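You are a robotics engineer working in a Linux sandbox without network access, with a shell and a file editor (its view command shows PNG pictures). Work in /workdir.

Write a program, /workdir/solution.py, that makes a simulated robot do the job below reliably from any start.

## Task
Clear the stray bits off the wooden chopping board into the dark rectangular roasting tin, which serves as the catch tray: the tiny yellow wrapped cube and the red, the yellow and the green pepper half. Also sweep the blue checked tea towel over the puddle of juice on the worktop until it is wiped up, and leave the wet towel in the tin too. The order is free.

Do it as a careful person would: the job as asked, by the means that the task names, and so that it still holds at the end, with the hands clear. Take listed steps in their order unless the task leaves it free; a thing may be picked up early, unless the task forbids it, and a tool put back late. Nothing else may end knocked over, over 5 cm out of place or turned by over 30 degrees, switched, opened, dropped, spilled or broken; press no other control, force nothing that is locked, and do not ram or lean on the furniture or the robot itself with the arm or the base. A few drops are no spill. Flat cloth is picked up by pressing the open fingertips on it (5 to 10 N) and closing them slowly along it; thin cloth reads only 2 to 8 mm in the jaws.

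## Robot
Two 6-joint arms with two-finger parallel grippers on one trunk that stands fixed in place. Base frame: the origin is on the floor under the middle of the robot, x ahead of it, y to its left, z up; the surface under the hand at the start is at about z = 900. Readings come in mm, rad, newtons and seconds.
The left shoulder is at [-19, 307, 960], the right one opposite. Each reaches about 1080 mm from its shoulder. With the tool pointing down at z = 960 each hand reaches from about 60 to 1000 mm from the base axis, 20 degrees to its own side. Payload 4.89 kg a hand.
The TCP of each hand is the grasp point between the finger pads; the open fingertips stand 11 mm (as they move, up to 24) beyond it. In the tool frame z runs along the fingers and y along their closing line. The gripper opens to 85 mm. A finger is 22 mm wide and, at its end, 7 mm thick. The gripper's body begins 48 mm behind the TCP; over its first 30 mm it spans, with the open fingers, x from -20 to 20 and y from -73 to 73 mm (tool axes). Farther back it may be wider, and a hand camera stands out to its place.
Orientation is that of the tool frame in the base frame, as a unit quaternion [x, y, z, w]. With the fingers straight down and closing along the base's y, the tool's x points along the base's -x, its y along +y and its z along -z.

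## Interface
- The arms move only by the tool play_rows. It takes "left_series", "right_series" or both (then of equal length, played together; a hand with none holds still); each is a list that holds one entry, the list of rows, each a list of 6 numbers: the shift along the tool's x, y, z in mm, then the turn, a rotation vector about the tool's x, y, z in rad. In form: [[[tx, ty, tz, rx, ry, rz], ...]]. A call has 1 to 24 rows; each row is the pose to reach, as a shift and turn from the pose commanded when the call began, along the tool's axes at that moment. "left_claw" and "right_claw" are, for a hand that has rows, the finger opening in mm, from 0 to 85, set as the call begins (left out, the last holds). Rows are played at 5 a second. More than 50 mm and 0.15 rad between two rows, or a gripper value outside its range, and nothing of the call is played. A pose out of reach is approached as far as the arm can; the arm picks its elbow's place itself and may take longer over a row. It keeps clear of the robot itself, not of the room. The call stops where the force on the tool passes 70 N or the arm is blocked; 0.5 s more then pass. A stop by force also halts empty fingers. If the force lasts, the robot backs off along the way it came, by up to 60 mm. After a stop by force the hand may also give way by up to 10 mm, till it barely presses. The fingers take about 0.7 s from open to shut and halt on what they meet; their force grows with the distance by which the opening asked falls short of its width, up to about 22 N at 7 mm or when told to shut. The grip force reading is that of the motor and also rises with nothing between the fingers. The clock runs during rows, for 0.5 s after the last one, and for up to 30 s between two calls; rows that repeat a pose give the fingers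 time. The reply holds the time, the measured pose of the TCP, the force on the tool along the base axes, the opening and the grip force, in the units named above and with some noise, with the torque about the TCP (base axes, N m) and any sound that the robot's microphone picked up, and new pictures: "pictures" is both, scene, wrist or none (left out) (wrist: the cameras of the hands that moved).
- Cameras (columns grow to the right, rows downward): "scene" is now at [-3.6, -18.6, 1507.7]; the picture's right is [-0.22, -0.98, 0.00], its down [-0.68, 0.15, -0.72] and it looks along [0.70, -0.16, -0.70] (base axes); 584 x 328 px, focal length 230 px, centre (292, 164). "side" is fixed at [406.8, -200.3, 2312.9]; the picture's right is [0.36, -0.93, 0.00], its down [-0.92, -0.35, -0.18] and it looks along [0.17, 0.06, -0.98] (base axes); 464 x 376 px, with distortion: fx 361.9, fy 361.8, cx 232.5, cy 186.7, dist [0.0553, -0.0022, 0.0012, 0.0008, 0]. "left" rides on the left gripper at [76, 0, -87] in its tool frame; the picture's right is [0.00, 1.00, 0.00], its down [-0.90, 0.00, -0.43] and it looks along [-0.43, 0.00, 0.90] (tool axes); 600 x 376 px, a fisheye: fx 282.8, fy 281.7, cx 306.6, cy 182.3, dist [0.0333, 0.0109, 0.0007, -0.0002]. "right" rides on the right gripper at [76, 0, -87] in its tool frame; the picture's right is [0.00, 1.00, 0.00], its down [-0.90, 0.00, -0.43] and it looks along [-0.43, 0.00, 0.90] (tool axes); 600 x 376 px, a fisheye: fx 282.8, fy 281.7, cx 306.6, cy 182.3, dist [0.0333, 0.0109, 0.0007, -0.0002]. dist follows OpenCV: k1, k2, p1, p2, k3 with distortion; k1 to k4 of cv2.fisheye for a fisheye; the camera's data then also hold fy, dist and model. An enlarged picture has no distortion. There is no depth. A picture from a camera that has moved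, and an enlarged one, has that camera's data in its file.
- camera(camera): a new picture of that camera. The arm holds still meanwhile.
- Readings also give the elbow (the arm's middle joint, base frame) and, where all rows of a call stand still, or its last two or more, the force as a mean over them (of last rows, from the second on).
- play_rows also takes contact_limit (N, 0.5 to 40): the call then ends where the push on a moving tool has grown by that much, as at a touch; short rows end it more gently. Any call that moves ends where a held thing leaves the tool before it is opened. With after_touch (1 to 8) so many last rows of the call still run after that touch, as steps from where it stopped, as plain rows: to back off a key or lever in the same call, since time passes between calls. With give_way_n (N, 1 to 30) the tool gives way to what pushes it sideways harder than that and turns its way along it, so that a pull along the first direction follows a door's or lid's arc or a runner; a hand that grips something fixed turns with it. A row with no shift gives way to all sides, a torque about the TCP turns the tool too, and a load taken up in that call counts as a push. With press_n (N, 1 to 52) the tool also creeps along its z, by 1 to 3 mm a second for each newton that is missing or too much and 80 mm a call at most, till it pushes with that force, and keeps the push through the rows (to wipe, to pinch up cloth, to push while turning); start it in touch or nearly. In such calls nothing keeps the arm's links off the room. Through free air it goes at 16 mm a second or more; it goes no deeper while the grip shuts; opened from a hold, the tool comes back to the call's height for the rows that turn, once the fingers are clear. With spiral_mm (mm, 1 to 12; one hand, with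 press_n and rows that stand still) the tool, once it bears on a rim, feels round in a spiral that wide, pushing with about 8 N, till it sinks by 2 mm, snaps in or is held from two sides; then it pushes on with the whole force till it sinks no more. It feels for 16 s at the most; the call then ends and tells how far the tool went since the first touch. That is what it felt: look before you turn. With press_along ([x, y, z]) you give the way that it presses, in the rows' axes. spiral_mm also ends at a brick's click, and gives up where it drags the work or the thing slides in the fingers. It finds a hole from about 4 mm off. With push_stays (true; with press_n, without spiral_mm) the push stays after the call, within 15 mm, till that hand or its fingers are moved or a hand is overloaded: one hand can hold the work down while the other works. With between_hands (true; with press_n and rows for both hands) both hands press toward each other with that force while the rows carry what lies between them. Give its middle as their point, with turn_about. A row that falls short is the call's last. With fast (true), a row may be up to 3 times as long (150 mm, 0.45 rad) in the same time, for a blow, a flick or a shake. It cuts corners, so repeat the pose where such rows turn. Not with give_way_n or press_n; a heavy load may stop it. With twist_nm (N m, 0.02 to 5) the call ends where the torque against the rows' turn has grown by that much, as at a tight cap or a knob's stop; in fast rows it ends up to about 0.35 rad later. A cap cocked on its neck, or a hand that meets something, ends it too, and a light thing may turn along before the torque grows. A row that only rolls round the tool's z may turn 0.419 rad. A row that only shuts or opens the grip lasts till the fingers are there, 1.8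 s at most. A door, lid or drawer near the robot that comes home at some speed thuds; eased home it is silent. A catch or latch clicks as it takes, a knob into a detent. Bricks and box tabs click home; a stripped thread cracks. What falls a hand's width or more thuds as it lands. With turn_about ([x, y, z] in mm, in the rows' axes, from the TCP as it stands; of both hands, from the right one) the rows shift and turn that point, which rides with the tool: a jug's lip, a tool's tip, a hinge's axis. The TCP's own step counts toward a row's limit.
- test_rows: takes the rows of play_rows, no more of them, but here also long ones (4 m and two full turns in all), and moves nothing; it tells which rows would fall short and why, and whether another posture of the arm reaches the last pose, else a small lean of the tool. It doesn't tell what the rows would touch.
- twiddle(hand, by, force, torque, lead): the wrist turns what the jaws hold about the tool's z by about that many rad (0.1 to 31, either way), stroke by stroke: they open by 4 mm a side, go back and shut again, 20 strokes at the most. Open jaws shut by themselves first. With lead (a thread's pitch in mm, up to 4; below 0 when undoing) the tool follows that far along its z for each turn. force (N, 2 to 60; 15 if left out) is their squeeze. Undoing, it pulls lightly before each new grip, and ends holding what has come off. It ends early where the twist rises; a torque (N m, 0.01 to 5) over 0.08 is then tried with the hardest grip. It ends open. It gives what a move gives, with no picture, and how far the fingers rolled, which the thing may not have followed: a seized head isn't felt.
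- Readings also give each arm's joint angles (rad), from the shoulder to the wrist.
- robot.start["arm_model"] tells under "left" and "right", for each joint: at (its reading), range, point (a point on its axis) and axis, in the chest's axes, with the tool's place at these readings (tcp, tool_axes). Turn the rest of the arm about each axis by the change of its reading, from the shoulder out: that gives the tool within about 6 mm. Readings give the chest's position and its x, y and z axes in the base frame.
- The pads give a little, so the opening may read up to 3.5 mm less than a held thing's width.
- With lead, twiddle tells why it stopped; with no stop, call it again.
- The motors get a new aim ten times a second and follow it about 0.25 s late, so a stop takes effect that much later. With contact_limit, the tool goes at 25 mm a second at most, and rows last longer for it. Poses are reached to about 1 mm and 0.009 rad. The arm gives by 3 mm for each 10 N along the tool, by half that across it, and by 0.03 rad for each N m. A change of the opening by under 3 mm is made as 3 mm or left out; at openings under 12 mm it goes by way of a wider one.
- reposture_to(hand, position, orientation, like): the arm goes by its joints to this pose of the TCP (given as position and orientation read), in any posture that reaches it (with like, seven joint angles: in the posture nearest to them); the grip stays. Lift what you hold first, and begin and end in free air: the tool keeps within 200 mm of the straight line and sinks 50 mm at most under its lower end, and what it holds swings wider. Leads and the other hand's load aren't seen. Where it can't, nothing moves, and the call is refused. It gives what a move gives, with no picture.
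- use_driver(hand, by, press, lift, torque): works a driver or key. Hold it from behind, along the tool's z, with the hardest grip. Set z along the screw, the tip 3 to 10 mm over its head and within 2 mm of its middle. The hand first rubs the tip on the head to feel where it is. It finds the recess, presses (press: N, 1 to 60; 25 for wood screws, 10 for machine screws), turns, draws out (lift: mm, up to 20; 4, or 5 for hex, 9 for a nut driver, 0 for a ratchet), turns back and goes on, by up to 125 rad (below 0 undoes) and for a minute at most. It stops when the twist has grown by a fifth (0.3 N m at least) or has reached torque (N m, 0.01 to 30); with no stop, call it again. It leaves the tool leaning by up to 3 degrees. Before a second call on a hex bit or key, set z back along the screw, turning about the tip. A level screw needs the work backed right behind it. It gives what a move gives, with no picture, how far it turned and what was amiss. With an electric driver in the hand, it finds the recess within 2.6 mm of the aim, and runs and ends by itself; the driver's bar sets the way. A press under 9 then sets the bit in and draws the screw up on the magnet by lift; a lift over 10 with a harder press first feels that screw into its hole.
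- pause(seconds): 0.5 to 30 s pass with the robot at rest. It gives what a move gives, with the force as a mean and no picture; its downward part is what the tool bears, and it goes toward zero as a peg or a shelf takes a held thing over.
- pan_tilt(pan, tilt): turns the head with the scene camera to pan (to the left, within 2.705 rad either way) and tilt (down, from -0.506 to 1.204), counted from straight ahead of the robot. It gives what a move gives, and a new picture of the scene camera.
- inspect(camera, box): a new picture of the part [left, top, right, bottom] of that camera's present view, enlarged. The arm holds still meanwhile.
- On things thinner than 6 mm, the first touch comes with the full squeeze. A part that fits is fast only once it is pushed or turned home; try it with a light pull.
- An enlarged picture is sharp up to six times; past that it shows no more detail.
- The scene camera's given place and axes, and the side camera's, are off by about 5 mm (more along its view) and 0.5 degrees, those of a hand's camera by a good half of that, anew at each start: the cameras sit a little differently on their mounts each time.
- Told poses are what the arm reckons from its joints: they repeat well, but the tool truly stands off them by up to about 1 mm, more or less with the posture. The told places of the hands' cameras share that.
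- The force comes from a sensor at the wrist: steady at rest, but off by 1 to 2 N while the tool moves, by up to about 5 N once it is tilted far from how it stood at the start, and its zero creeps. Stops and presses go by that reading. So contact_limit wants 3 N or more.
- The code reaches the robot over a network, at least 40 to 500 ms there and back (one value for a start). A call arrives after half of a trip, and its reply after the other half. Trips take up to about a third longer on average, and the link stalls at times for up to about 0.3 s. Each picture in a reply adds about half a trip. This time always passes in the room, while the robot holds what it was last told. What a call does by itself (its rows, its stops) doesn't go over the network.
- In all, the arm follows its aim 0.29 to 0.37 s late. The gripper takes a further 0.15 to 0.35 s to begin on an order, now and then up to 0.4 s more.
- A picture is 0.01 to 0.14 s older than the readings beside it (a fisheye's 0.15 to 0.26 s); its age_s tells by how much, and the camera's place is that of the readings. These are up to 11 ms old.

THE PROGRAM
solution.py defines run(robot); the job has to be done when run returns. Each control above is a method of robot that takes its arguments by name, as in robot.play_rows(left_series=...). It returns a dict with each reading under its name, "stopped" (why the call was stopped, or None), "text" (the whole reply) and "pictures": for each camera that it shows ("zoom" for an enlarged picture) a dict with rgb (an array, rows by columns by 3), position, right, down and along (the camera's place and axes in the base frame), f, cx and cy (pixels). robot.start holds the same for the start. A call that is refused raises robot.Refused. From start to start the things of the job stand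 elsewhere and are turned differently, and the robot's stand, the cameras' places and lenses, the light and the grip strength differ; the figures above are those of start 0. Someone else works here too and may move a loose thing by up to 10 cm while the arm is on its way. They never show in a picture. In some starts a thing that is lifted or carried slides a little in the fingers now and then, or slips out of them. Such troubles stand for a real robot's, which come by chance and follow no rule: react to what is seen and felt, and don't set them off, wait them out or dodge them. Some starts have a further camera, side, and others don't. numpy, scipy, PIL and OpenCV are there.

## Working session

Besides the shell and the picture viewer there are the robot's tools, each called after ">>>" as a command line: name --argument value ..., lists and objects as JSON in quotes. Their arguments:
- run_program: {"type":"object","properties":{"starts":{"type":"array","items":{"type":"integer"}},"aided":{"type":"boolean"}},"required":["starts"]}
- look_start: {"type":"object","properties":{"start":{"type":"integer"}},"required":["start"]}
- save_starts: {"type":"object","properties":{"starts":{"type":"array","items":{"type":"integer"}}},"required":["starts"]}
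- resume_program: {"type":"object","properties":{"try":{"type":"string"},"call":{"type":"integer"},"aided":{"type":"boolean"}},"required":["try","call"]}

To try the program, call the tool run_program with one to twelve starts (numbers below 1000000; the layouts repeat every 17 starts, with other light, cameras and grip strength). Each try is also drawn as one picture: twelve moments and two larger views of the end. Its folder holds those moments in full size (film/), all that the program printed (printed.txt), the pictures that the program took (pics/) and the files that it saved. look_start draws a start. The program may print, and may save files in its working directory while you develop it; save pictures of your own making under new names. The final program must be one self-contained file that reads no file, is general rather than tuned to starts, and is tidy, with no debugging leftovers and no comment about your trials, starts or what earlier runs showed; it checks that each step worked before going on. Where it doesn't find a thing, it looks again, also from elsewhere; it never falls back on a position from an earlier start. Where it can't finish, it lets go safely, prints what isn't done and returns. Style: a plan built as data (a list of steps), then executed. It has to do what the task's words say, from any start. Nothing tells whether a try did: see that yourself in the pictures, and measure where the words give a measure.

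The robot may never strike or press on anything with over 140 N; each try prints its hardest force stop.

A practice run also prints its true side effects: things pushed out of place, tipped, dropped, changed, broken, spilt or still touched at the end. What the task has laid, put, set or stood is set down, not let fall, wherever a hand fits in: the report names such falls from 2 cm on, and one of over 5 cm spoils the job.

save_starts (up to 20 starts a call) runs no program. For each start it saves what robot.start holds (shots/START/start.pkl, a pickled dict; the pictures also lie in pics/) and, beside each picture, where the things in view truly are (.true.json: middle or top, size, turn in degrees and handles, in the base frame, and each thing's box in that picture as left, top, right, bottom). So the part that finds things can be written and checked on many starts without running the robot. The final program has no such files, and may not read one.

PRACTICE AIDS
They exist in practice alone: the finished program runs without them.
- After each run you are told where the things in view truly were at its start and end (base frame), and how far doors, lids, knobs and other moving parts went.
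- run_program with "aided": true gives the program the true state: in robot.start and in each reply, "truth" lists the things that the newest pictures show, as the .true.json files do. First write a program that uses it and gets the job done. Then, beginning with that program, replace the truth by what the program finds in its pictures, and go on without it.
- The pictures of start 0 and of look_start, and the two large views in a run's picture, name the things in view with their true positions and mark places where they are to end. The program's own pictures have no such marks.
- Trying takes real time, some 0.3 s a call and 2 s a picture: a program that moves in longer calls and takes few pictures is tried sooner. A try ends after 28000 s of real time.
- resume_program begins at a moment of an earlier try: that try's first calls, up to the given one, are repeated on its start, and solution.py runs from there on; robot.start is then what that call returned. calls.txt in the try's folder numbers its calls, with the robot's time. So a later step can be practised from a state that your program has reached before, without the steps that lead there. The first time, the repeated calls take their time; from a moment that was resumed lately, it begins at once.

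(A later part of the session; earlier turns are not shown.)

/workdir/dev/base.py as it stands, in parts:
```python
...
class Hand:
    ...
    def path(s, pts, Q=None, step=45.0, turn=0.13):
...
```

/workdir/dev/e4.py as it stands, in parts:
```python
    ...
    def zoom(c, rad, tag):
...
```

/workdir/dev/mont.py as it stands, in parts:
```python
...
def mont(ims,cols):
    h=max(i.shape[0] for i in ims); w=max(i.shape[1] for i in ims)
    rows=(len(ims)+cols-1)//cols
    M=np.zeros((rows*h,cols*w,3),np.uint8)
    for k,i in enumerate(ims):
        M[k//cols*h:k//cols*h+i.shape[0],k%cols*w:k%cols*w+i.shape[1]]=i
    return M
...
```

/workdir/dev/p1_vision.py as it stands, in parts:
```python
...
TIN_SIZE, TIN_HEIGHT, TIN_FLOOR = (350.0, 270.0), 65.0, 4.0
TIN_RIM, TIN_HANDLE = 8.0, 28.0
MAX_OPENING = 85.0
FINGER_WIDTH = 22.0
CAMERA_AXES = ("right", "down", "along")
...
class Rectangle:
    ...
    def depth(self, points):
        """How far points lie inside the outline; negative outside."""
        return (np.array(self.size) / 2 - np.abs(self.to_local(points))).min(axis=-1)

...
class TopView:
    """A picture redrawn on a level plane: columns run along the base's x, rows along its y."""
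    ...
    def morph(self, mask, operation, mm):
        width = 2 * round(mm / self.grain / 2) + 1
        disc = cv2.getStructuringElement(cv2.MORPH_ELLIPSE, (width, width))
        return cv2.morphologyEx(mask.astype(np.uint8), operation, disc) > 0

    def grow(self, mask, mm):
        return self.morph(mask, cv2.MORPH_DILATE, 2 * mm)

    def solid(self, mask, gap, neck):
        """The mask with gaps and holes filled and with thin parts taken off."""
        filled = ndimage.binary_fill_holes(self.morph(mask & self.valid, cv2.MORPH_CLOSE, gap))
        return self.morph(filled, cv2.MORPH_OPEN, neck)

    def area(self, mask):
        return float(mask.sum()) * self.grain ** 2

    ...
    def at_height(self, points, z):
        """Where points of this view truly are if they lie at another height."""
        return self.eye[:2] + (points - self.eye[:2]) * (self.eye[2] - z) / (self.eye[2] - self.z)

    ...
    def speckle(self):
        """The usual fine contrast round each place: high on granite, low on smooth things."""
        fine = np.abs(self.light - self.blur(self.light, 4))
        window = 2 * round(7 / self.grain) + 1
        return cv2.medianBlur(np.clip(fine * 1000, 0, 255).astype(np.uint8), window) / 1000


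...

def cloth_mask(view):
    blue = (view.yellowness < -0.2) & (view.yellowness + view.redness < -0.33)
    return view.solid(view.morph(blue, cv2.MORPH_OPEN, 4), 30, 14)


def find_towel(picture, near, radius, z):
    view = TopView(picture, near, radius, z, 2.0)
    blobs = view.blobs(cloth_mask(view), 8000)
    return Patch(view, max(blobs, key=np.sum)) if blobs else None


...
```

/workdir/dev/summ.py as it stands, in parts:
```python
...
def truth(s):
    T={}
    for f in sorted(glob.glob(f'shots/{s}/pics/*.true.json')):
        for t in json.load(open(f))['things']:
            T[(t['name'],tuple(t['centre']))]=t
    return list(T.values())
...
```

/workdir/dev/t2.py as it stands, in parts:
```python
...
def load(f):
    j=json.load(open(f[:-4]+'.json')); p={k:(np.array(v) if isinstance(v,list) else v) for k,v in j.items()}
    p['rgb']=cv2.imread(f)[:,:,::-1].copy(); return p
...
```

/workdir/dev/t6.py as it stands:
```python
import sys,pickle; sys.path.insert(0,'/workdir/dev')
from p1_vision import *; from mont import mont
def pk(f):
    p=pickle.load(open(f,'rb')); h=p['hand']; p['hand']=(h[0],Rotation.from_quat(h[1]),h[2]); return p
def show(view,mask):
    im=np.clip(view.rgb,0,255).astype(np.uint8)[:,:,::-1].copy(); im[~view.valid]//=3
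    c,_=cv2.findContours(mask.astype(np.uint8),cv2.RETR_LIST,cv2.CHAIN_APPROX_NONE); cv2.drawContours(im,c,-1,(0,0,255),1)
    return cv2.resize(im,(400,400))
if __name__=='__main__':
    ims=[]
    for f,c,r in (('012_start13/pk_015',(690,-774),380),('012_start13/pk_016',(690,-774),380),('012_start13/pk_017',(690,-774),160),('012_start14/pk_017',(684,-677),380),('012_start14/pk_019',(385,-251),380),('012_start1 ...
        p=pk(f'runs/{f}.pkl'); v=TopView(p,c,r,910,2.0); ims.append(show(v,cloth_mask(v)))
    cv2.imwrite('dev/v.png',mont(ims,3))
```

```bash
cd /workdir && cat > dev/t7.py <<'EOF'
import sys,pickle; sys.path.insert(0,'/workdir/dev')
from p1_vision import *; from summ import truth
for s in range(37):
    d=pickle.load(open(f'shots/{s}/start.pkl','rb')); T={t['name']:t for t in truth(s)}
    p=d['pictures']['right']; p={**p,'hand':(np.array(d['right_position']),Rotation.from_quat(d['right_orientation']),85.)}
    for k in ('position','right','down','along'): p[k]=np.array(p[k])
    v=TopView(p,(550,-500),520,905,2.0); W=v.redness+v.yellowness
    tin=T.get('roasting tin'); tw=T.get('tea towel')
    tinR=Rectangle(np.array(tin['centre'][:2]),math.radians(tin['yaw']),TIN_SIZE)
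    vt=TopView(p,tinR.centre,260,965,2.0); m=vt.valid&(tinR.depth(vt.xy)>5)
    Wt=vt.morph((vt.redness+vt.yellowness)>-99,cv2.MORPH_OPEN,4)
    wt=cv2.dilate(vt.redness+vt.yellowness,np.ones((3,3))); yt=cv2.dilate(vt.yellowness,np.ones((3,3)))
    stone=v.valid&(v.speckle()>0.035)&(tinR.depth(v.xy)<-60)&(v.xy[...,0]>300)&(v.xy[...,0]<560)&(v.xy[...,1]<-500)&(v.xy[...,1]>-850)
    out=f'{s:2d} stone W {np.median(W[stone]):.2f} Y {np.median(v.yellowness[stone]):.2f} p1 {np.percentile(W[stone],1):.2f} | tin W p1/p10/p50 '+' '.join(f'{x:.2f}' for x in np.percentile(wt[m],[1,10,50]))+' Y '+' '.join(f'{x:.2f}' for x in np.percentile(yt[m],[1,10,50]))
    if tw and len(tw.get('corners',[]))==4:
        poly=np.zeros(v.valid.shape,np.uint8); cv2.fillConvexPoly(poly,np.round((np.array(tw['corners'])[:,:2]-v.origin)/2).astype(np.int32),1)
        m=(cv2.erode(poly,np.ones((15,15)))>0)&v.valid
        if m.sum()>500:
            lo=cv2.erode(W,np.ones((17,17))); ly=cv2.erode(v.yellowness,np.ones((17,17)))
            out+=' | towel W p5/p50/p99 '+' '.join(f'{x:.2f}' for x in np.percentile(lo[m],[5,50,99]))+' Y '+' '.join(f'{x:.2f}' for x in np.percentile(ly[m],[5,50,99]))
    print(out)
EOF
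python dev/t7.py
```

```text
 0 stone W 0.49 Y 0.31 p1 -0.54 | tin W p1/p10/p50 -0.12 0.14 0.29 Y -0.05 0.08 0.16 | towel W p5/p50/p99 -0.68 -0.43 -0.25 Y -0.40 -0.28 -0.18
 1 stone W 0.33 Y 0.23 p1 -0.71 | tin W p1/p10/p50 -0.21 -0.01 0.18 Y -0.10 0.02 0.12 | towel W p5/p50/p99 -0.84 -0.61 -0.40 Y -0.46 -0.35 -0.24
 2 stone W 0.48 Y 0.30 p1 -0.55 | tin W p1/p10/p50 -0.07 0.18 0.32 Y -0.04 0.10 0.17 | towel W p5/p50/p99 -0.73 -0.49 -0.30 Y -0.40 -0.30 -0.19
 3 stone W 0.49 Y 0.30 p1 -0.54 | tin W p1/p10/p50 -0.05 0.17 0.32 Y -0.03 0.08 0.17 | towel W p5/p50/p99 -0.70 -0.46 -0.29 Y -0.43 -0.31 -0.23
 4 stone W 0.49 Y 0.31 p1 -0.58 | tin W p1/p10/p50 -0.04 0.08 0.32 Y -0.02 0.04 0.17 | towel W p5/p50/p99 -0.74 -0.49 -0.35 Y -0.42 -0.30 -0.23
 5 stone W 0.54 Y 0.32 p1 -0.46 | tin W p1/p10/p50 -0.03 0.22 0.36 Y -0.03 0.10 0.18 | towel W p5/p50/p99 -0.64 -0.38 -0.23 Y -0.39 -0.27 -0.19
 6 stone W 0.40 Y 0.27 p1 -0.78 | tin W p1/p10/p50 -0.11 0.07 0.23 Y -0.05 0.05 0.14 | towel W p5/p50/p99 -1.00 -0.74 -0.52 Y -0.54 -0.43 -0.31
 7 stone W 0.47 Y 0.30 p1 -0.75 | tin W p1/p10/p50 -0.02 0.19 0.33 Y -0.01 0.11 0.18 | towel W p5/p50/p99 -0.81 -0.63 -0.31 Y -0.44 -0.36 -0.20
 8 stone W 0.50 Y 0.31 p1 0.36 | tin W p1/p10/p50 0.11 0.23 0.39 Y 0.06 0.14 0.21 | towel W p5/p50/p99 -0.84 -0.62 -0.37 Y -0.46 -0.35 -0.25
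 9 stone W 0.49 Y 0.30 p1 -0.70 | tin W p1/p10/p50 0.17 0.25 0.38 Y 0.09 0.13 0.20 | towel W p5/p50/p99 -0.81 -0.63 -0.32 Y -0.44 -0.36 -0.20
10 stone W 0.48 Y 0.29 p1 -0.72 | tin W p1/p10/p50 0.07 0.26 0.40 Y 0.04 0.15 0.22 | towel W p5/p50/p99 -0.84 -0.69 -0.43 Y -0.47 -0.39 -0.26
11 stone W 0.50 Y 0.31 p1 -0.60 | tin W p1/p10/p50 -0.03 0.19 0.33 Y -0.02 0.10 0.18 | towel W p5/p50/p99 -0.76 -0.55 -0.35 Y -0.43 -0.34 -0.24
12 stone W 0.51 Y 0.32 p1 -0.71 | tin W p1/p10/p50 0.19 0.30 0.40 Y 0.11 0.18 0.23 | towel W p5/p50/p99 -0.75 -0.57 -0.30 Y -0.40 -0.31 -0.19
13 stone W 0.51 Y 0.32 p1 0.41 | tin W p1/p10/p50 -0.03 0.15 0.30 Y -0.02 0.07 0.16 | towel W p5/p50/p99 -0.59 -0.37 -0.21 Y -0.36 -0.24 -0.18
14 stone W 0.51 Y 0.31 p1 -0.51 | tin W p1/p10/p50 -0.06 0.20 0.34 Y -0.04 0.10 0.18 | towel W p5/p50/p99 -0.67 -0.42 -0.24 Y -0.39 -0.28 -0.18
15 stone W 0.56 Y 0.34 p1 -0.47 | tin W p1/p10/p50 0.01 0.24 0.40 Y -0.01 0.12 0.21 | towel W p5/p50/p99 -0.62 -0.41 -0.22 Y -0.36 -0.26 -0.16
16 stone W 0.52 Y 0.32 p1 0.42 | tin W p1/p10/p50 -0.04 0.10 0.32 Y -0.03 0.05 0.17 | towel W p5/p50/p99 -0.66 -0.43 -0.32 Y -0.39 -0.29 -0.23
17 stone W 0.40 Y 0.27 p1 -0.65 | tin W p1/p10/p50 -0.16 0.02 0.21 Y -0.07 0.02 0.13 | towel W p5/p50/p99 -0.82 -0.57 -0.39 Y -0.45 -0.33 -0.24
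18 stone W 0.59 Y 0.35 p1 -0.37 | tin W p1/p10/p50 -0.00 0.25 0.42 Y -0.01 0.12 0.22 | towel W p5/p50/p99 -0.53 -0.26 -0.09 Y -0.32 -0.20 -0.10
19 stone W 0.48 Y 0.30 p1 -0.60 | tin W p1/p10/p50 -0.03 0.11 0.32 Y -0.03 0.05 0.16 | towel W p5/p50/p99 -0.76 -0.55 -0.33 Y -0.43 -0.34 -0.22
20 stone W 0.55 Y 0.34 p1 -0.63 | tin W p1/p10/p50 0.21 0.33 0.45 Y 0.10 0.18 0.24 | towel W p5/p50/p99 -0.79 -0.56 -0.14 Y -0.42 -0.34 -0.14
21 stone W 0.41 Y 0.26 p1 -0.67 | tin W p1/p10/p50 -0.11 0.11 0.26 Y -0.06 0.06 0.13 | towel W p5/p50/p99 -0.84 -0.60 -0.36 Y -0.47 -0.36 -0.25
22 stone W 0.52 Y 0.31 p1 -0.52 | tin W p1/p10/p50 -0.01 0.22 0.36 Y -0.02 0.11 0.18 | towel W p5/p50/p99 -0.68 -0.43 -0.24 Y -0.40 -0.28 -0.19
23 stone W 0.57 Y 0.35 p1 -0.50 | tin W p1/p10/p50 -0.01 0.14 0.40 Y -0.01 0.06 0.21 | towel W p5/p50/p99 -0.69 -0.43 -0.25 Y -0.38 -0.27 -0.18
24 stone W 0.47 Y 0.29 p1 -0.61 | tin W p1/p10/p50 -0.09 0.05 0.28 Y -0.04 0.03 0.16 | towel W p5/p50/p99 -0.84 -0.55 -0.35 Y -0.48 -0.34 -0.23
25 stone W 0.57 Y 0.38 p1 0.45 | tin W p1/p10/p50 -0.00 0.21 0.38 Y 0.02 0.13 0.23 | towel W p5/p50/p99 -0.60 -0.39 -0.20 Y -0.34 -0.24 -0.14
26 stone W 0.55 Y 0.34 p1 -0.45 | tin W p1/p10/p50 -0.02 0.24 0.39 Y -0.01 0.12 0.21 | towel W p5/p50/p99 -0.62 -0.34 -0.18 Y -0.39 -0.25 -0.15
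27 stone W 0.48 Y 0.31 p1 -0.61 | tin W p1/p10/p50 -0.09 0.15 0.36 Y -0.05 0.08 0.20 | towel W p5/p50/p99 -0.82 -0.56 -0.37 Y -0.46 -0.34 -0.23
28 stone W 0.49 Y 0.31 p1 -0.51 | tin W p1/p10/p50 -0.07 0.16 0.31 Y -0.04 0.09 0.16 | towel W p5/p50/p99 -0.72 -0.42 -0.25 Y -0.41 -0.27 -0.18
29 stone W 0.50 Y 0.32 p1 -0.77 | tin W p1/p10/p50 0.19 0.28 0.39 Y 0.10 0.16 0.21 | towel W p5/p50/p99 -0.77 -0.64 -0.38 Y -0.42 -0.34 -0.22
30 stone W 0.48 Y 0.31 p1 0.36 | tin W p1/p10/p50 -0.07 0.18 0.31 Y -0.03 0.11 0.18 | towel W p5/p50/p99 -0.80 -0.54 -0.33 Y -0.43 -0.31 -0.20
31 stone W 0.47 Y 0.30 p1 -0.72 | tin W p1/p10/p50 0.01 0.21 0.32 Y 0.01 0.13 0.19 | towel W p5/p50/p99 -0.84 -0.64 -0.35 Y -0.46 -0.37 -0.21
32 stone W 0.44 Y 0.27 p1 -0.64 | tin W p1/p10/p50 -0.09 0.13 0.28 Y -0.05 0.07 0.14 | towel W p5/p50/p99 -0.77 -0.54 -0.34 Y -0.44 -0.34 -0.23
33 stone W 0.44 Y 0.29 p1 0.31 | tin W p1/p10/p50 -0.09 0.12 0.26 Y -0.05 0.07 0.14 | towel W p5/p50/p99 -0.84 -0.57 -0.43 Y -0.45 -0.35 -0.27
34 stone W 0.48 Y 0.31 p1 -0.75 | tin W p1/p10/p50 0.17 0.25 0.37 Y 0.10 0.14 0.20 | towel W p5/p50/p99 -0.81 -0.63 -0.38 Y -0.43 -0.35 -0.23
35 stone W 0.52 Y 0.32 p1 -0.45 | tin W p1/p10/p50 -0.06 0.07 0.38 Y -0.04 0.03 0.20 | towel W p5/p50/p99 -0.53 -0.31 -0.15 Y -0.33 -0.22 -0.13
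36 stone W 0.49 Y 0.30 p1 -0.69 | tin W p1/p10/p50 0.03 0.21 0.33 Y 0.01 0.11 0.17 | towel W p5/p50/p99 -0.80 -0.59 -0.33 Y -0.45 -0.35 -0.22
```

```bash
cd /workdir && cat > dev/t8.py <<'EOF'
import sys,pickle,glob; sys.path.insert(0,'/workdir/dev')
from t6 import *
for run in ('012_start13','012_start14','012_start11','012_start12'):
    out=[]
    for f in sorted(glob.glob(f'runs/{run}/pk_*.pkl')):
        p=pk(f); pos=p['position']; c=pos[:2]+np.array(p['along'][:2])*(pos[2]-900)/-p['along'][2]
        v=TopView(p,c,300,900,2.0); st=v.valid&(v.speckle()>0.035)&(v.yellowness>0.1)&(v.redness<0.35)
        if st.sum()>3000: out.append(f"{f[-7:-4]}:{np.median(v.redness[st]):.2f}/{np.median(v.yellowness[st]):.2f}/{np.median(v.light[st]):.1f}")
    print(run,' '.join(out))
EOF
python dev/t8.py
```

```text
012_start13 001:0.19/0.32/4.9 002:0.19/0.35/4.9 003:0.18/0.30/4.9 004:0.19/0.30/4.9 005:0.17/0.27/4.9 006:0.18/0.28/5.0 007:0.18/0.30/4.8 008:0.21/0.39/4.8 009:0.20/0.34/4.9 010:0.20/0.31/4.7 011:0.19/0.30/4.8 012:0.20/0.33/4.7 013:0.19/0.36/4.8 014:0.19/0.30/4.7 015:0.21/0.37/4.9 016:0.22/0.40/4.9 017:0.20/0.32/5.0 018:0.19/0.30/4.8 019:0.23/0.42/4.9 020:0.21/0.33/4.9 021:0.19/0.31/5.0 022:0.19/0.31/4.9 023:0.23/0.42/4.9 024:0.22/0.40/5.0 026:0.18/0.29/4.8
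012_start14 001:0.20/0.33/4.7 002:0.21/0.38/4.8 003:0.19/0.30/4.9 004:0.19/0.31/4.7 005:0.18/0.27/4.7 006:0.19/0.29/4.7 007:0.17/0.24/4.6 008:0.21/0.38/4.6 009:0.20/0.33/4.7 010:0.22/0.40/4.6 011:0.22/0.33/4.7 012:0.19/0.29/4.6 013:0.18/0.33/4.5 014:0.20/0.31/4.4 015:0.19/0.29/4.7 016:0.23/0.40/4.7 017:0.24/0.42/4.7 018:0.21/0.34/4.8 019:0.18/0.27/4.7 020:0.16/0.23/4.6 021:0.18/0.28/4.6 022:0.16/0.22/4.6 023:0.18/0.27/4.6 024:0.17/0.24/4.6 025:0.18/0.28/4.6 026:0.16/0.23/4.7 027:0.18/0.28/4.6 028:0.17/0.23/4.6 029:0.18/0.28/4.5 030:0.16/0.23/4.6 031:0.18/0.28/4.7 032:0.19/0.31/4.8 033:0.19/0.31/4.8 034:0.18/0.28/4.6 035:0.17/0.23/4.6 036:0.18/0.28/4.6 037:0.17/0.24/4.6 038:0.18/0.27/4.7 039:0.16/0.23/4.6 040:0.18/0.27/4.6 041:0.17/0.23/4.6 042:0.18/0.28/4.7 043:0.16/0.22/4.6 044:0.18/0.28/4.6 045:0.16/0.22/4.7
012_start11 001:0.19/0.33/4.8 002:0.18/0.29/4.8 003:0.18/0.30/4.8 004:0.17/0.26/4.8 005:0.18/0.28/4.8 006:0.19/0.30/4.7 007:0.20/0.39/4.7 008:0.20/0.35/4.6 009:0.20/0.36/4.5 010:0.19/0.30/4.6 011:0.21/0.36/4.8 012:0.24/0.43/4.7 013:0.21/0.34/4.8 014:0.16/0.24/4.8 015:0.17/0.27/4.7 016:0.21/0.37/4.8 017:0.18/0.27/4.8 019:0.19/0.28/4.6 020:0.19/0.31/4.8 021:0.19/0.31/4.9
012_start12 001:0.19/0.34/4.9 002:0.18/0.36/5.0 003:0.18/0.33/4.8 004:0.18/0.33/4.9 005:0.17/0.30/4.8 006:0.18/0.32/4.9 007:0.13/0.22/4.7 008:0.21/0.40/4.8 009:0.22/0.43/4.8 010:0.20/0.37/4.5 011:0.21/0.40/4.5 012:0.16/0.26/4.6 013:0.22/0.40/4.9 014:0.23/0.44/4.9 015:0.21/0.37/4.9 017:0.15/0.25/4.7 018:0.19/0.34/4.8 019:0.19/0.34/4.9
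```

```bash
cd /workdir && python - <<'EOF'
s=open('dev/p1_vision.py').read()
old=s[s.index("def cloth_mask(view):"):s.index("def find_towel(")]
new='''def cloth_mask(view):
    """What is checked with blue, judged against the colour that the light gives to the stone."""
    blueness = -2 * view.yellowness - view.redness
    stone = view.valid & (view.speckle() > 0.035) & (blueness < -0.3)
    blueness -= np.median(blueness[stone]) if view.area(stone) > 5000 else STONE_BLUENESS
    cloth = view.solid(view.morph((blueness > 1.03) & (view.yellowness < 0), cv2.MORPH_OPEN, 4), 30, 14)
    return ndimage.binary_propagation(cloth & view.morph(blueness > 1.25, cv2.MORPH_OPEN, 8), mask=cloth)


'''
s=s.replace(old,new).replace('MAX_OPENING = 85.0\n','STONE_BLUENESS = -0.8                   # of the worktop in ordinary light\nMAX_OPENING = 85.0\n')
open('dev/p1_vision.py','w').write(s)
EOF
cat > dev/t9.py <<'EOF'
import sys,pickle; sys.path.insert(0,'/workdir/dev')
from t6 import *; from summ import truth
ims=[]
for s in range(37):
    d=pickle.load(open(f'shots/{s}/start.pkl','rb')); T={t['name']:t for t in truth(s)}
    p=d['pictures']['right']; p={**p,'hand':(np.array(d['right_position']),Rotation.from_quat(d['right_orientation']),85.)}
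    for k in ('position','right','down','along'): p[k]=np.array(p[k])
    v=TopView(p,(550,-450),520,910,2.0); m=cloth_mask(v); tw=T.get('tea towel')
    poly=np.zeros(v.valid.shape,np.uint8); cv2.fillConvexPoly(poly,np.round((np.array(tw['corners'])[:,:2]-v.origin)/2).astype(np.int32),1); poly=(poly>0)&v.valid
    print(s,f'cover {(m&poly).sum()/poly.sum():.2f} extra {v.area(m&~v.grow(poly,15)):.0f}',end=' | ')
    if s in (1,6,17,18,20,25,26,35): ims.append(show(v,m))
cv2.imwrite('dev/v2.png',mont(ims,4))
EOF
python dev/t9.py; python dev/t6.py
```

```text
0 cover 0.88 extra 0 | 1 cover 0.87 extra 0 | 2 cover 0.82 extra 0 | 3 cover 0.84 extra 0 | 4 cover 0.81 extra 0 | 5 cover 0.83 extra 0 | 6 cover 0.83 extra 0 | 7 cover 0.88 extra 0 | 8 cover 0.81 extra 0 | 9 cover 0.86 extra 0 | 10 cover 0.90 extra 0 | 11 cover 0.88 extra 0 | 12 cover 0.86 extra 0 | 13 cover 0.76 extra 0 | 14 cover 0.88 extra 0 | 15 cover 0.86 extra 0 | 16 cover 0.78 extra 0 | 17 cover 0.85 extra 0 | 18 cover 0.67 extra 0 | 19 cover 0.82 extra 0 | 20 cover 0.85 extra 0 | 21 cover 0.90 extra 0 | 22 cover 0.88 extra 0 | 23 cover 0.90 extra 0 | 24 cover 0.88 extra 0 | 25 cover 0.81 extra 0 | 26 cover 0.86 extra 0 | 27 cover 0.87 extra 0 | 28 cover 0.81 extra 0 | 29 cover 0.88 extra 0 | 30 cover 0.76 extra 0 | 31 cover 0.85 extra 0 | 32 cover 0.87 extra 0 | 33 cover 0.78 extra 0 | 34 cover 0.87 extra 0 | 35 cover 0.56 extra 0 | 36 cover 0.88 extra 0 | 
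```

View /workdir/dev/v.png

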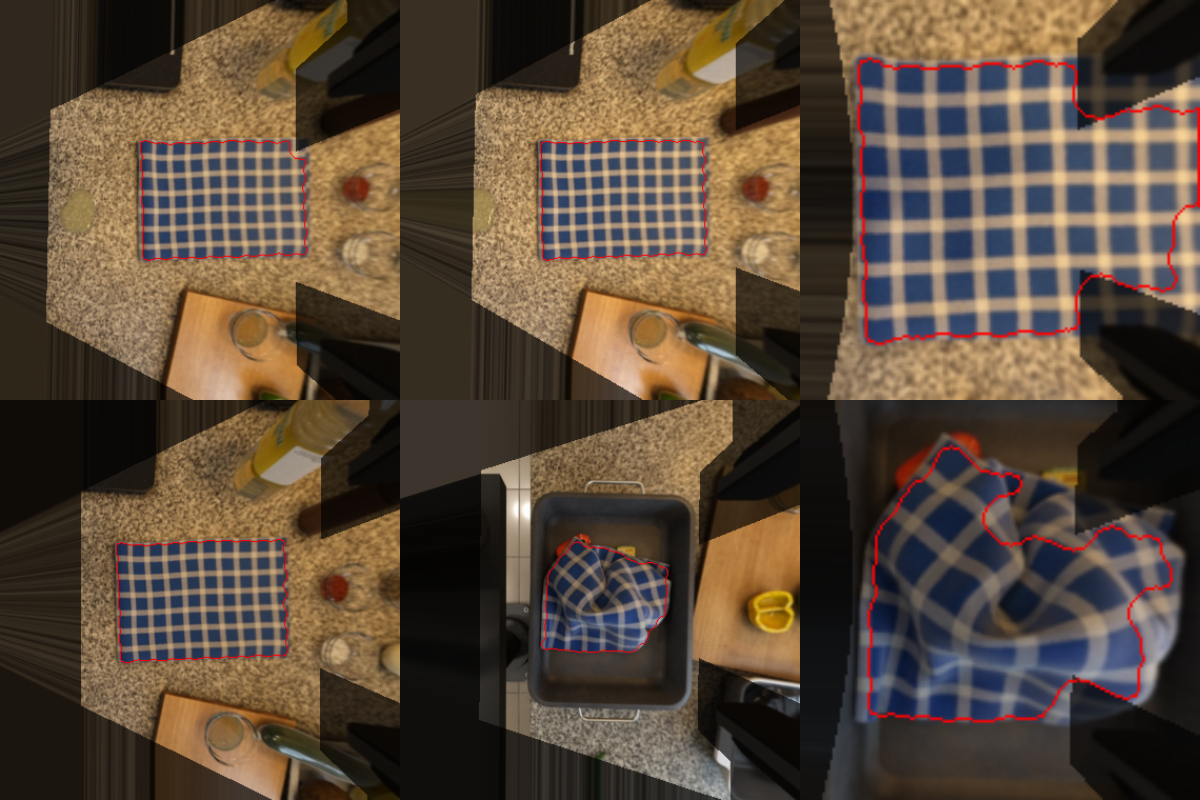

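View /workdir/dev/v2.png

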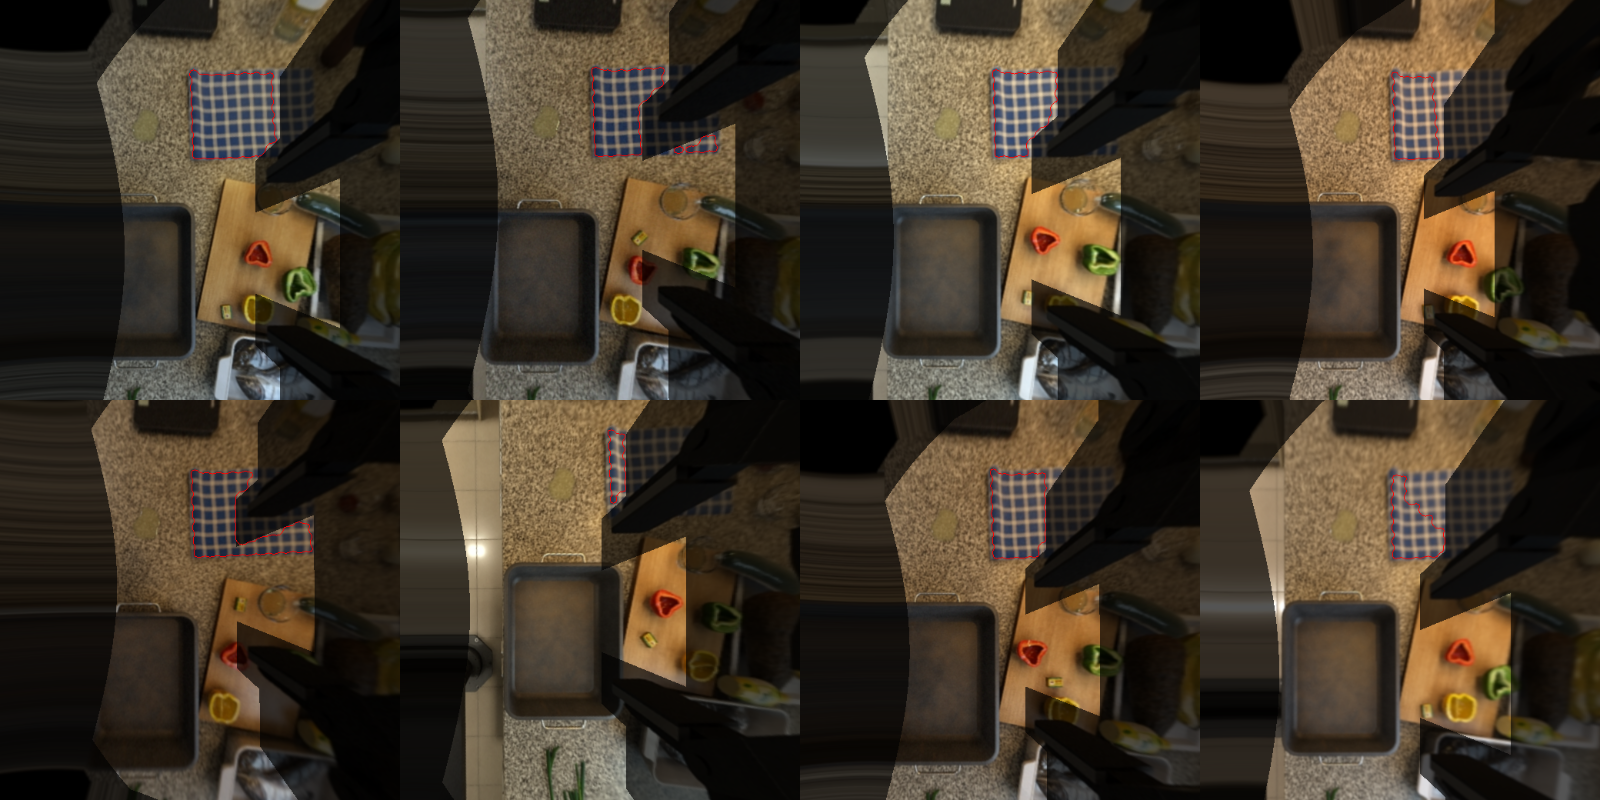

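```bash
cd /workdir && cat > dev/t10.py <<'EOF'
import sys,pickle; sys.path.insert(0,'/workdir/dev')
from t6 import *; from summ import truth
import glob
img=np.full((600,900,3),255,np.uint8)
def plot(b,l,col):
    for x,y in zip(b,l): cv2.circle(img,(int(x*400),int(100-y*200)),1,col,-1)
rng=np.random.default_rng(0)
def rel(v):
    b=-2*v.yellowness-v.redness; st=v.valid&(v.speckle()>0.035)&(b<-0.3)
    return b-np.median(b[st]), v.light-np.median(v.light[st])
A=[];B=[]
for s in range(37):
    d=pickle.load(open(f'shots/{s}/start.pkl','rb')); T={t['name']:t for t in truth(s)}
    p=d['pictures']['right']; p={**p,'hand':(np.array(d['right_position']),Rotation.from_quat(d['right_orientation']),85.)}
    for k in ('position','right','down','along'): p[k]=np.array(p[k])
    v=TopView(p,(550,-450),520,910,2.0); tw=T.get('tea towel'); b,l=rel(v)
    poly=np.zeros(v.valid.shape,np.uint8); cv2.fillConvexPoly(poly,np.round((np.array(tw['corners'])[:,:2]-v.origin)/2).astype(np.int32),1); poly=(cv2.erode(poly,np.ones((9,9)))>0)&v.valid
    bo=cv2.erode(b,np.ones((3,3)))
    m=poly&(bo==cv2.dilate(bo,np.ones((13,13)))); A.append((bo[m],l[m]))
    tin=T['roasting tin']; R=Rectangle(np.array(tin['centre'][:2]),math.radians(tin['yaw']),TIN_SIZE)
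    m=v.valid&(R.depth(v.at_height(v.xy,965))>-25)&(bo==cv2.dilate(bo,np.ones((9,9)))); B.append((bo[m],l[m]))
for b,l in B: plot(b,l,(0,0,255))
for b,l in A: plot(b,l,(255,0,0))
for x in np.arange(0,2.3,.2): cv2.line(img,(int(x*400),0),(int(x*400),600),(200,200,200)); cv2.putText(img,f'{x:.1f}',(int(x*400),590),0,.4,(0,0,0))
for y in np.arange(0,-2.5,-.5): cv2.line(img,(0,int(100-y*200)),(900,int(100-y*200)),(200,200,200)); cv2.putText(img,f'{y:.1f}',(0,int(100-y*200)),0,.4,(0,0,0))
cv2.imwrite('dev/v.png',img)
EOF
python dev/t10.py
```

```text
(no output)
```

View /workdir/dev/v.png

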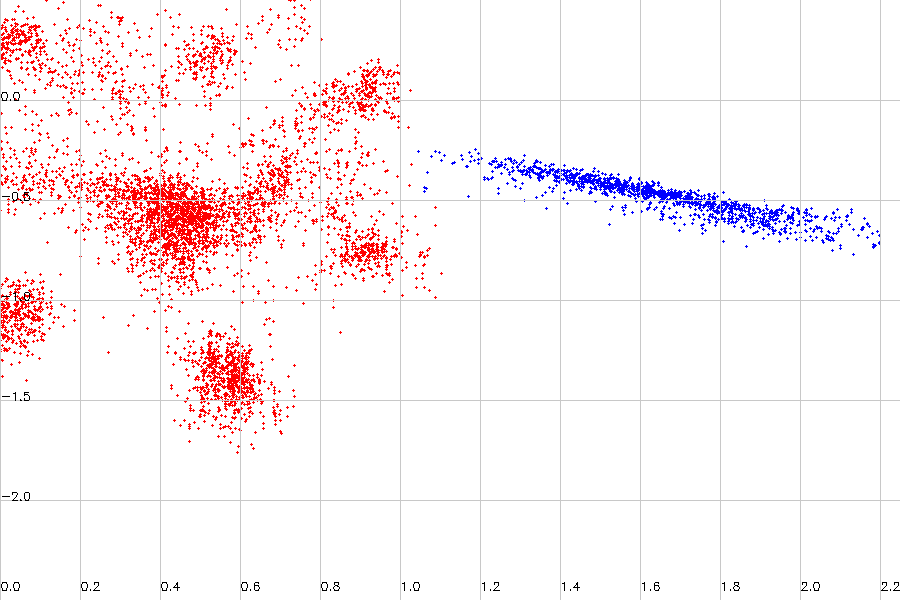

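```bash
cd /workdir && sed -i 's/view.morph((blueness > 1.03) \& (view.yellowness < 0), cv2.MORPH_OPEN, 4)/view.morph(blueness > 0.88, cv2.MORPH_OPEN, 7)/' dev/p1_vision.py && python dev/t9.py && cat > dev/t11.py <<'EOF'
import sys,glob,re; sys.path.insert(0,'/workdir/dev')
from t6 import *; from t2 import load
ims=[]
for s in (40,41,42,43):
    z=sorted(glob.glob(f'runs/010_start{s}/pics/*zoom.png'))
    for f in z[-6:]:
        p=load(f); pos=p['position']; c=pos[:2]+np.array(p['along'][:2])*(pos[2]-900)/-p['along'][2]
        v=TopView(p,c,300,965,2.0); m=cloth_mask(v)
        if m.sum()>1500: ims.append(show(v,m))
for f,c,r in (('012_start13/pk_017',(690,-774),160),('012_start13/pk_019',(640,-774),300),('012_start14/pk_019',(385,-251),300),('012_start14/pk_020',(385,-251),160)):
    p=pk(f'runs/{f}.pkl'); v=TopView(p,c,r,910,2.0); ims.append(show(v,cloth_mask(v)))
cv2.imwrite('dev/v.png',cv2.resize(mont(ims,5),None,fx=.8,fy=.8))
EOF
python dev/t11.py
```

```text
0 cover 0.90 extra 0 | 1 cover 0.90 extra 0 | 2 cover 0.85 extra 0 | 3 cover 0.87 extra 0 | 4 cover 0.84 extra 0 | 5 cover 0.87 extra 0 | 6 cover 0.86 extra 0 | 7 cover 0.89 extra 0 | 8 cover 0.83 extra 0 | 9 cover 0.88 extra 0 | 10 cover 0.91 extra 0 | 11 cover 0.90 extra 0 | 12 cover 0.89 extra 0 | 13 cover 0.85 extra 0 | 14 cover 0.90 extra 0 | 15 cover 0.88 extra 0 | 16 cover 0.82 extra 0 | 17 cover 0.88 extra 0 | 18 cover 0.80 extra 0 | 19 cover 0.84 extra 0 | 20 cover 0.85 extra 0 | 21 cover 0.92 extra 0 | 22 cover 0.91 extra 0 | 23 cover 0.92 extra 0 | 24 cover 0.91 extra 0 | 25 cover 0.89 extra 0 | 26 cover 0.91 extra 0 | 27 cover 0.89 extra 0 | 28 cover 0.84 extra 0 | 29 cover 0.89 extra 0 | 30 cover 0.81 extra 0 | 31 cover 0.87 extra 0 | 32 cover 0.90 extra 0 | 33 cover 0.81 extra 0 | 34 cover 0.88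 extra 0 | 35 cover 0.89 extra 0 | 36 cover 0.89 extra 0 | 
```

View /workdir/dev/v.png

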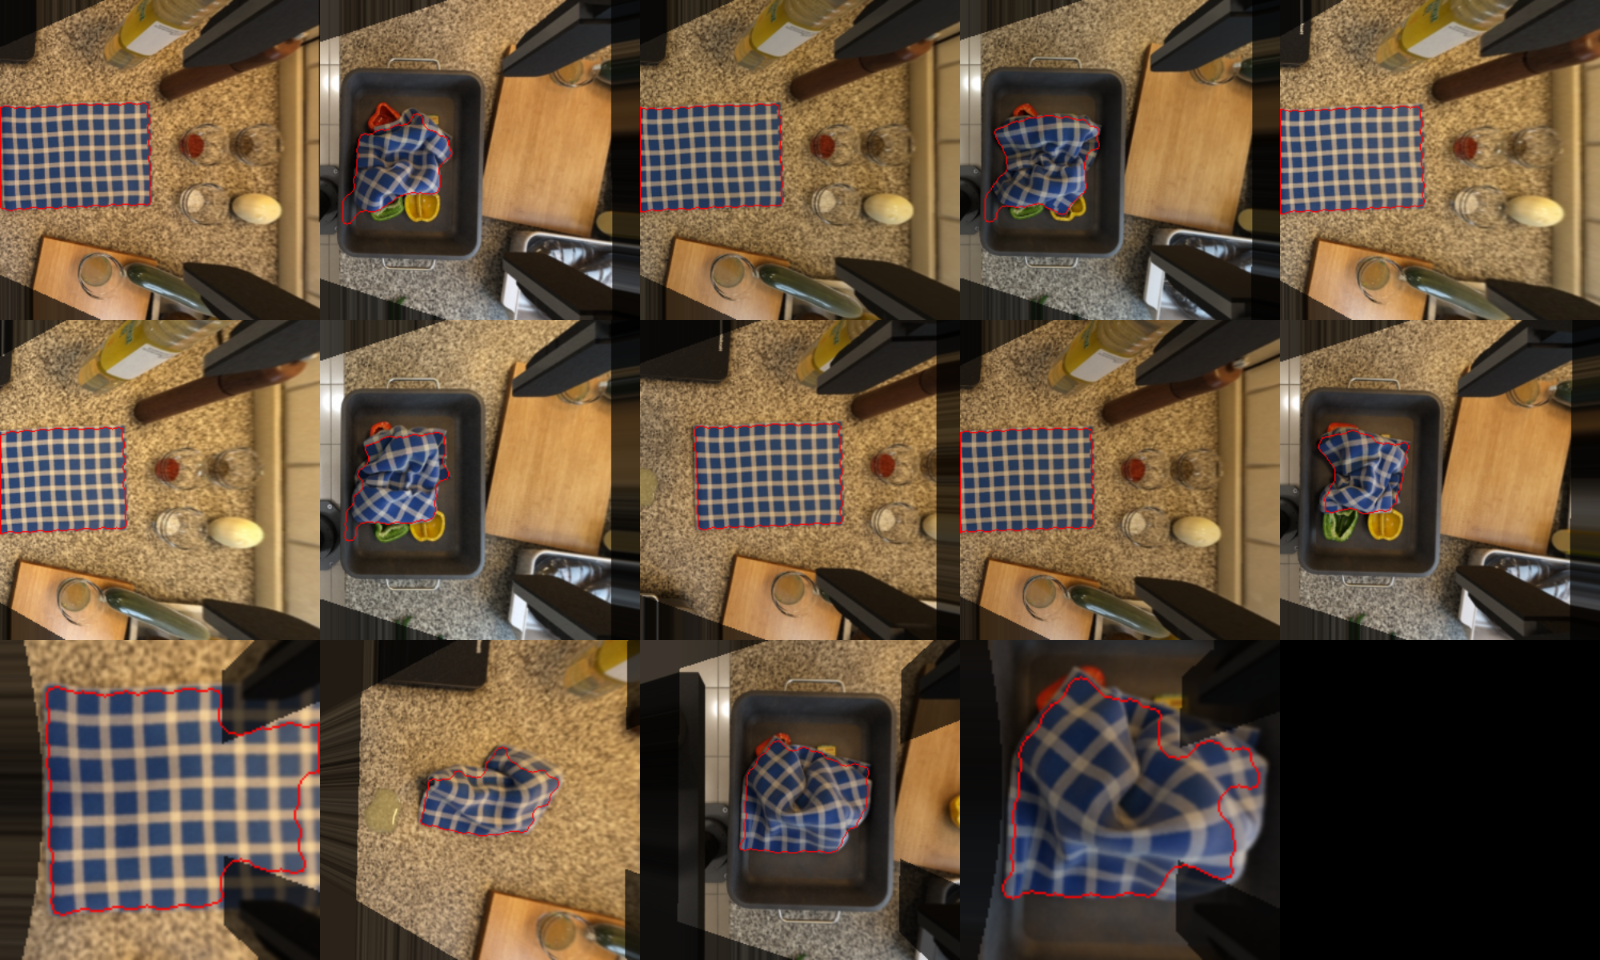

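```bash
cd /workdir && python - <<'EOF'
s=open('dev/p1_vision.py').read()
old=s[s.index("def cloth_mask(view):"):s.index("def find_towel(")]
new='''def cloth_mask(view):
    """What is checked with blue, judged against the stone; where glare lights it up, a paler blue will do."""
    blueness = -2 * view.yellowness - view.redness
    stone = view.valid & (view.speckle() > 0.035) & (blueness < -0.3)
    usual = np.median([blueness[stone], view.light[stone]], axis=1) if view.area(stone) > 5000 else USUAL_STONE
    blueness, bright = blueness - usual[0], view.light > usual[1] - 0.55
    cloth = view.solid(view.morph(blueness > np.where(bright, 0.88, 1.1), cv2.MORPH_OPEN, 7), 30, 14)
    return ndimage.binary_propagation(cloth & view.morph(blueness > 1.25, cv2.MORPH_OPEN, 7), mask=cloth)


'''
s=s.replace(old,new).replace('STONE_BLUENESS = -0.8                   # of the worktop in ordinary light\n','USUAL_STONE = (-0.8, 4.8)               # blueness and brightness of the worktop in ordinary light\n')
open('dev/p1_vision.py','w').write(s)
EOF
python dev/t9.py; python dev/t11.py
```

```text
0 cover 0.90 extra 0 | 1 cover 0.90 extra 0 | 2 cover 0.85 extra 0 | 3 cover 0.87 extra 0 | 4 cover 0.84 extra 0 | 5 cover 0.87 extra 0 | 6 cover 0.86 extra 0 | 7 cover 0.89 extra 0 | 8 cover 0.83 extra 0 | 9 cover 0.88 extra 0 | 10 cover 0.91 extra 0 | 11 cover 0.90 extra 0 | 12 cover 0.89 extra 0 | 13 cover 0.85 extra 0 | 14 cover 0.90 extra 0 | 15 cover 0.88 extra 0 | 16 cover 0.82 extra 0 | 17 cover 0.88 extra 0 | 18 cover 0.80 extra 0 | 19 cover 0.84 extra 0 | 20 cover 0.85 extra 0 | 21 cover 0.92 extra 0 | 22 cover 0.91 extra 0 | 23 cover 0.92 extra 0 | 24 cover 0.91 extra 0 | 25 cover 0.89 extra 0 | 26 cover 0.91 extra 0 | 27 cover 0.89 extra 0 | 28 cover 0.84 extra 0 | 29 cover 0.89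 extra 0 | 30 cover 0.81 extra 0 | 31 cover 0.87 extra 0 | 32 cover 0.90 extra 0 | 33 cover 0.81 extra 0 | 34 cover 0.88 extra 0 | 35 cover 0.89 extra 0 | 36 cover 0.89 extra 0 | 
```

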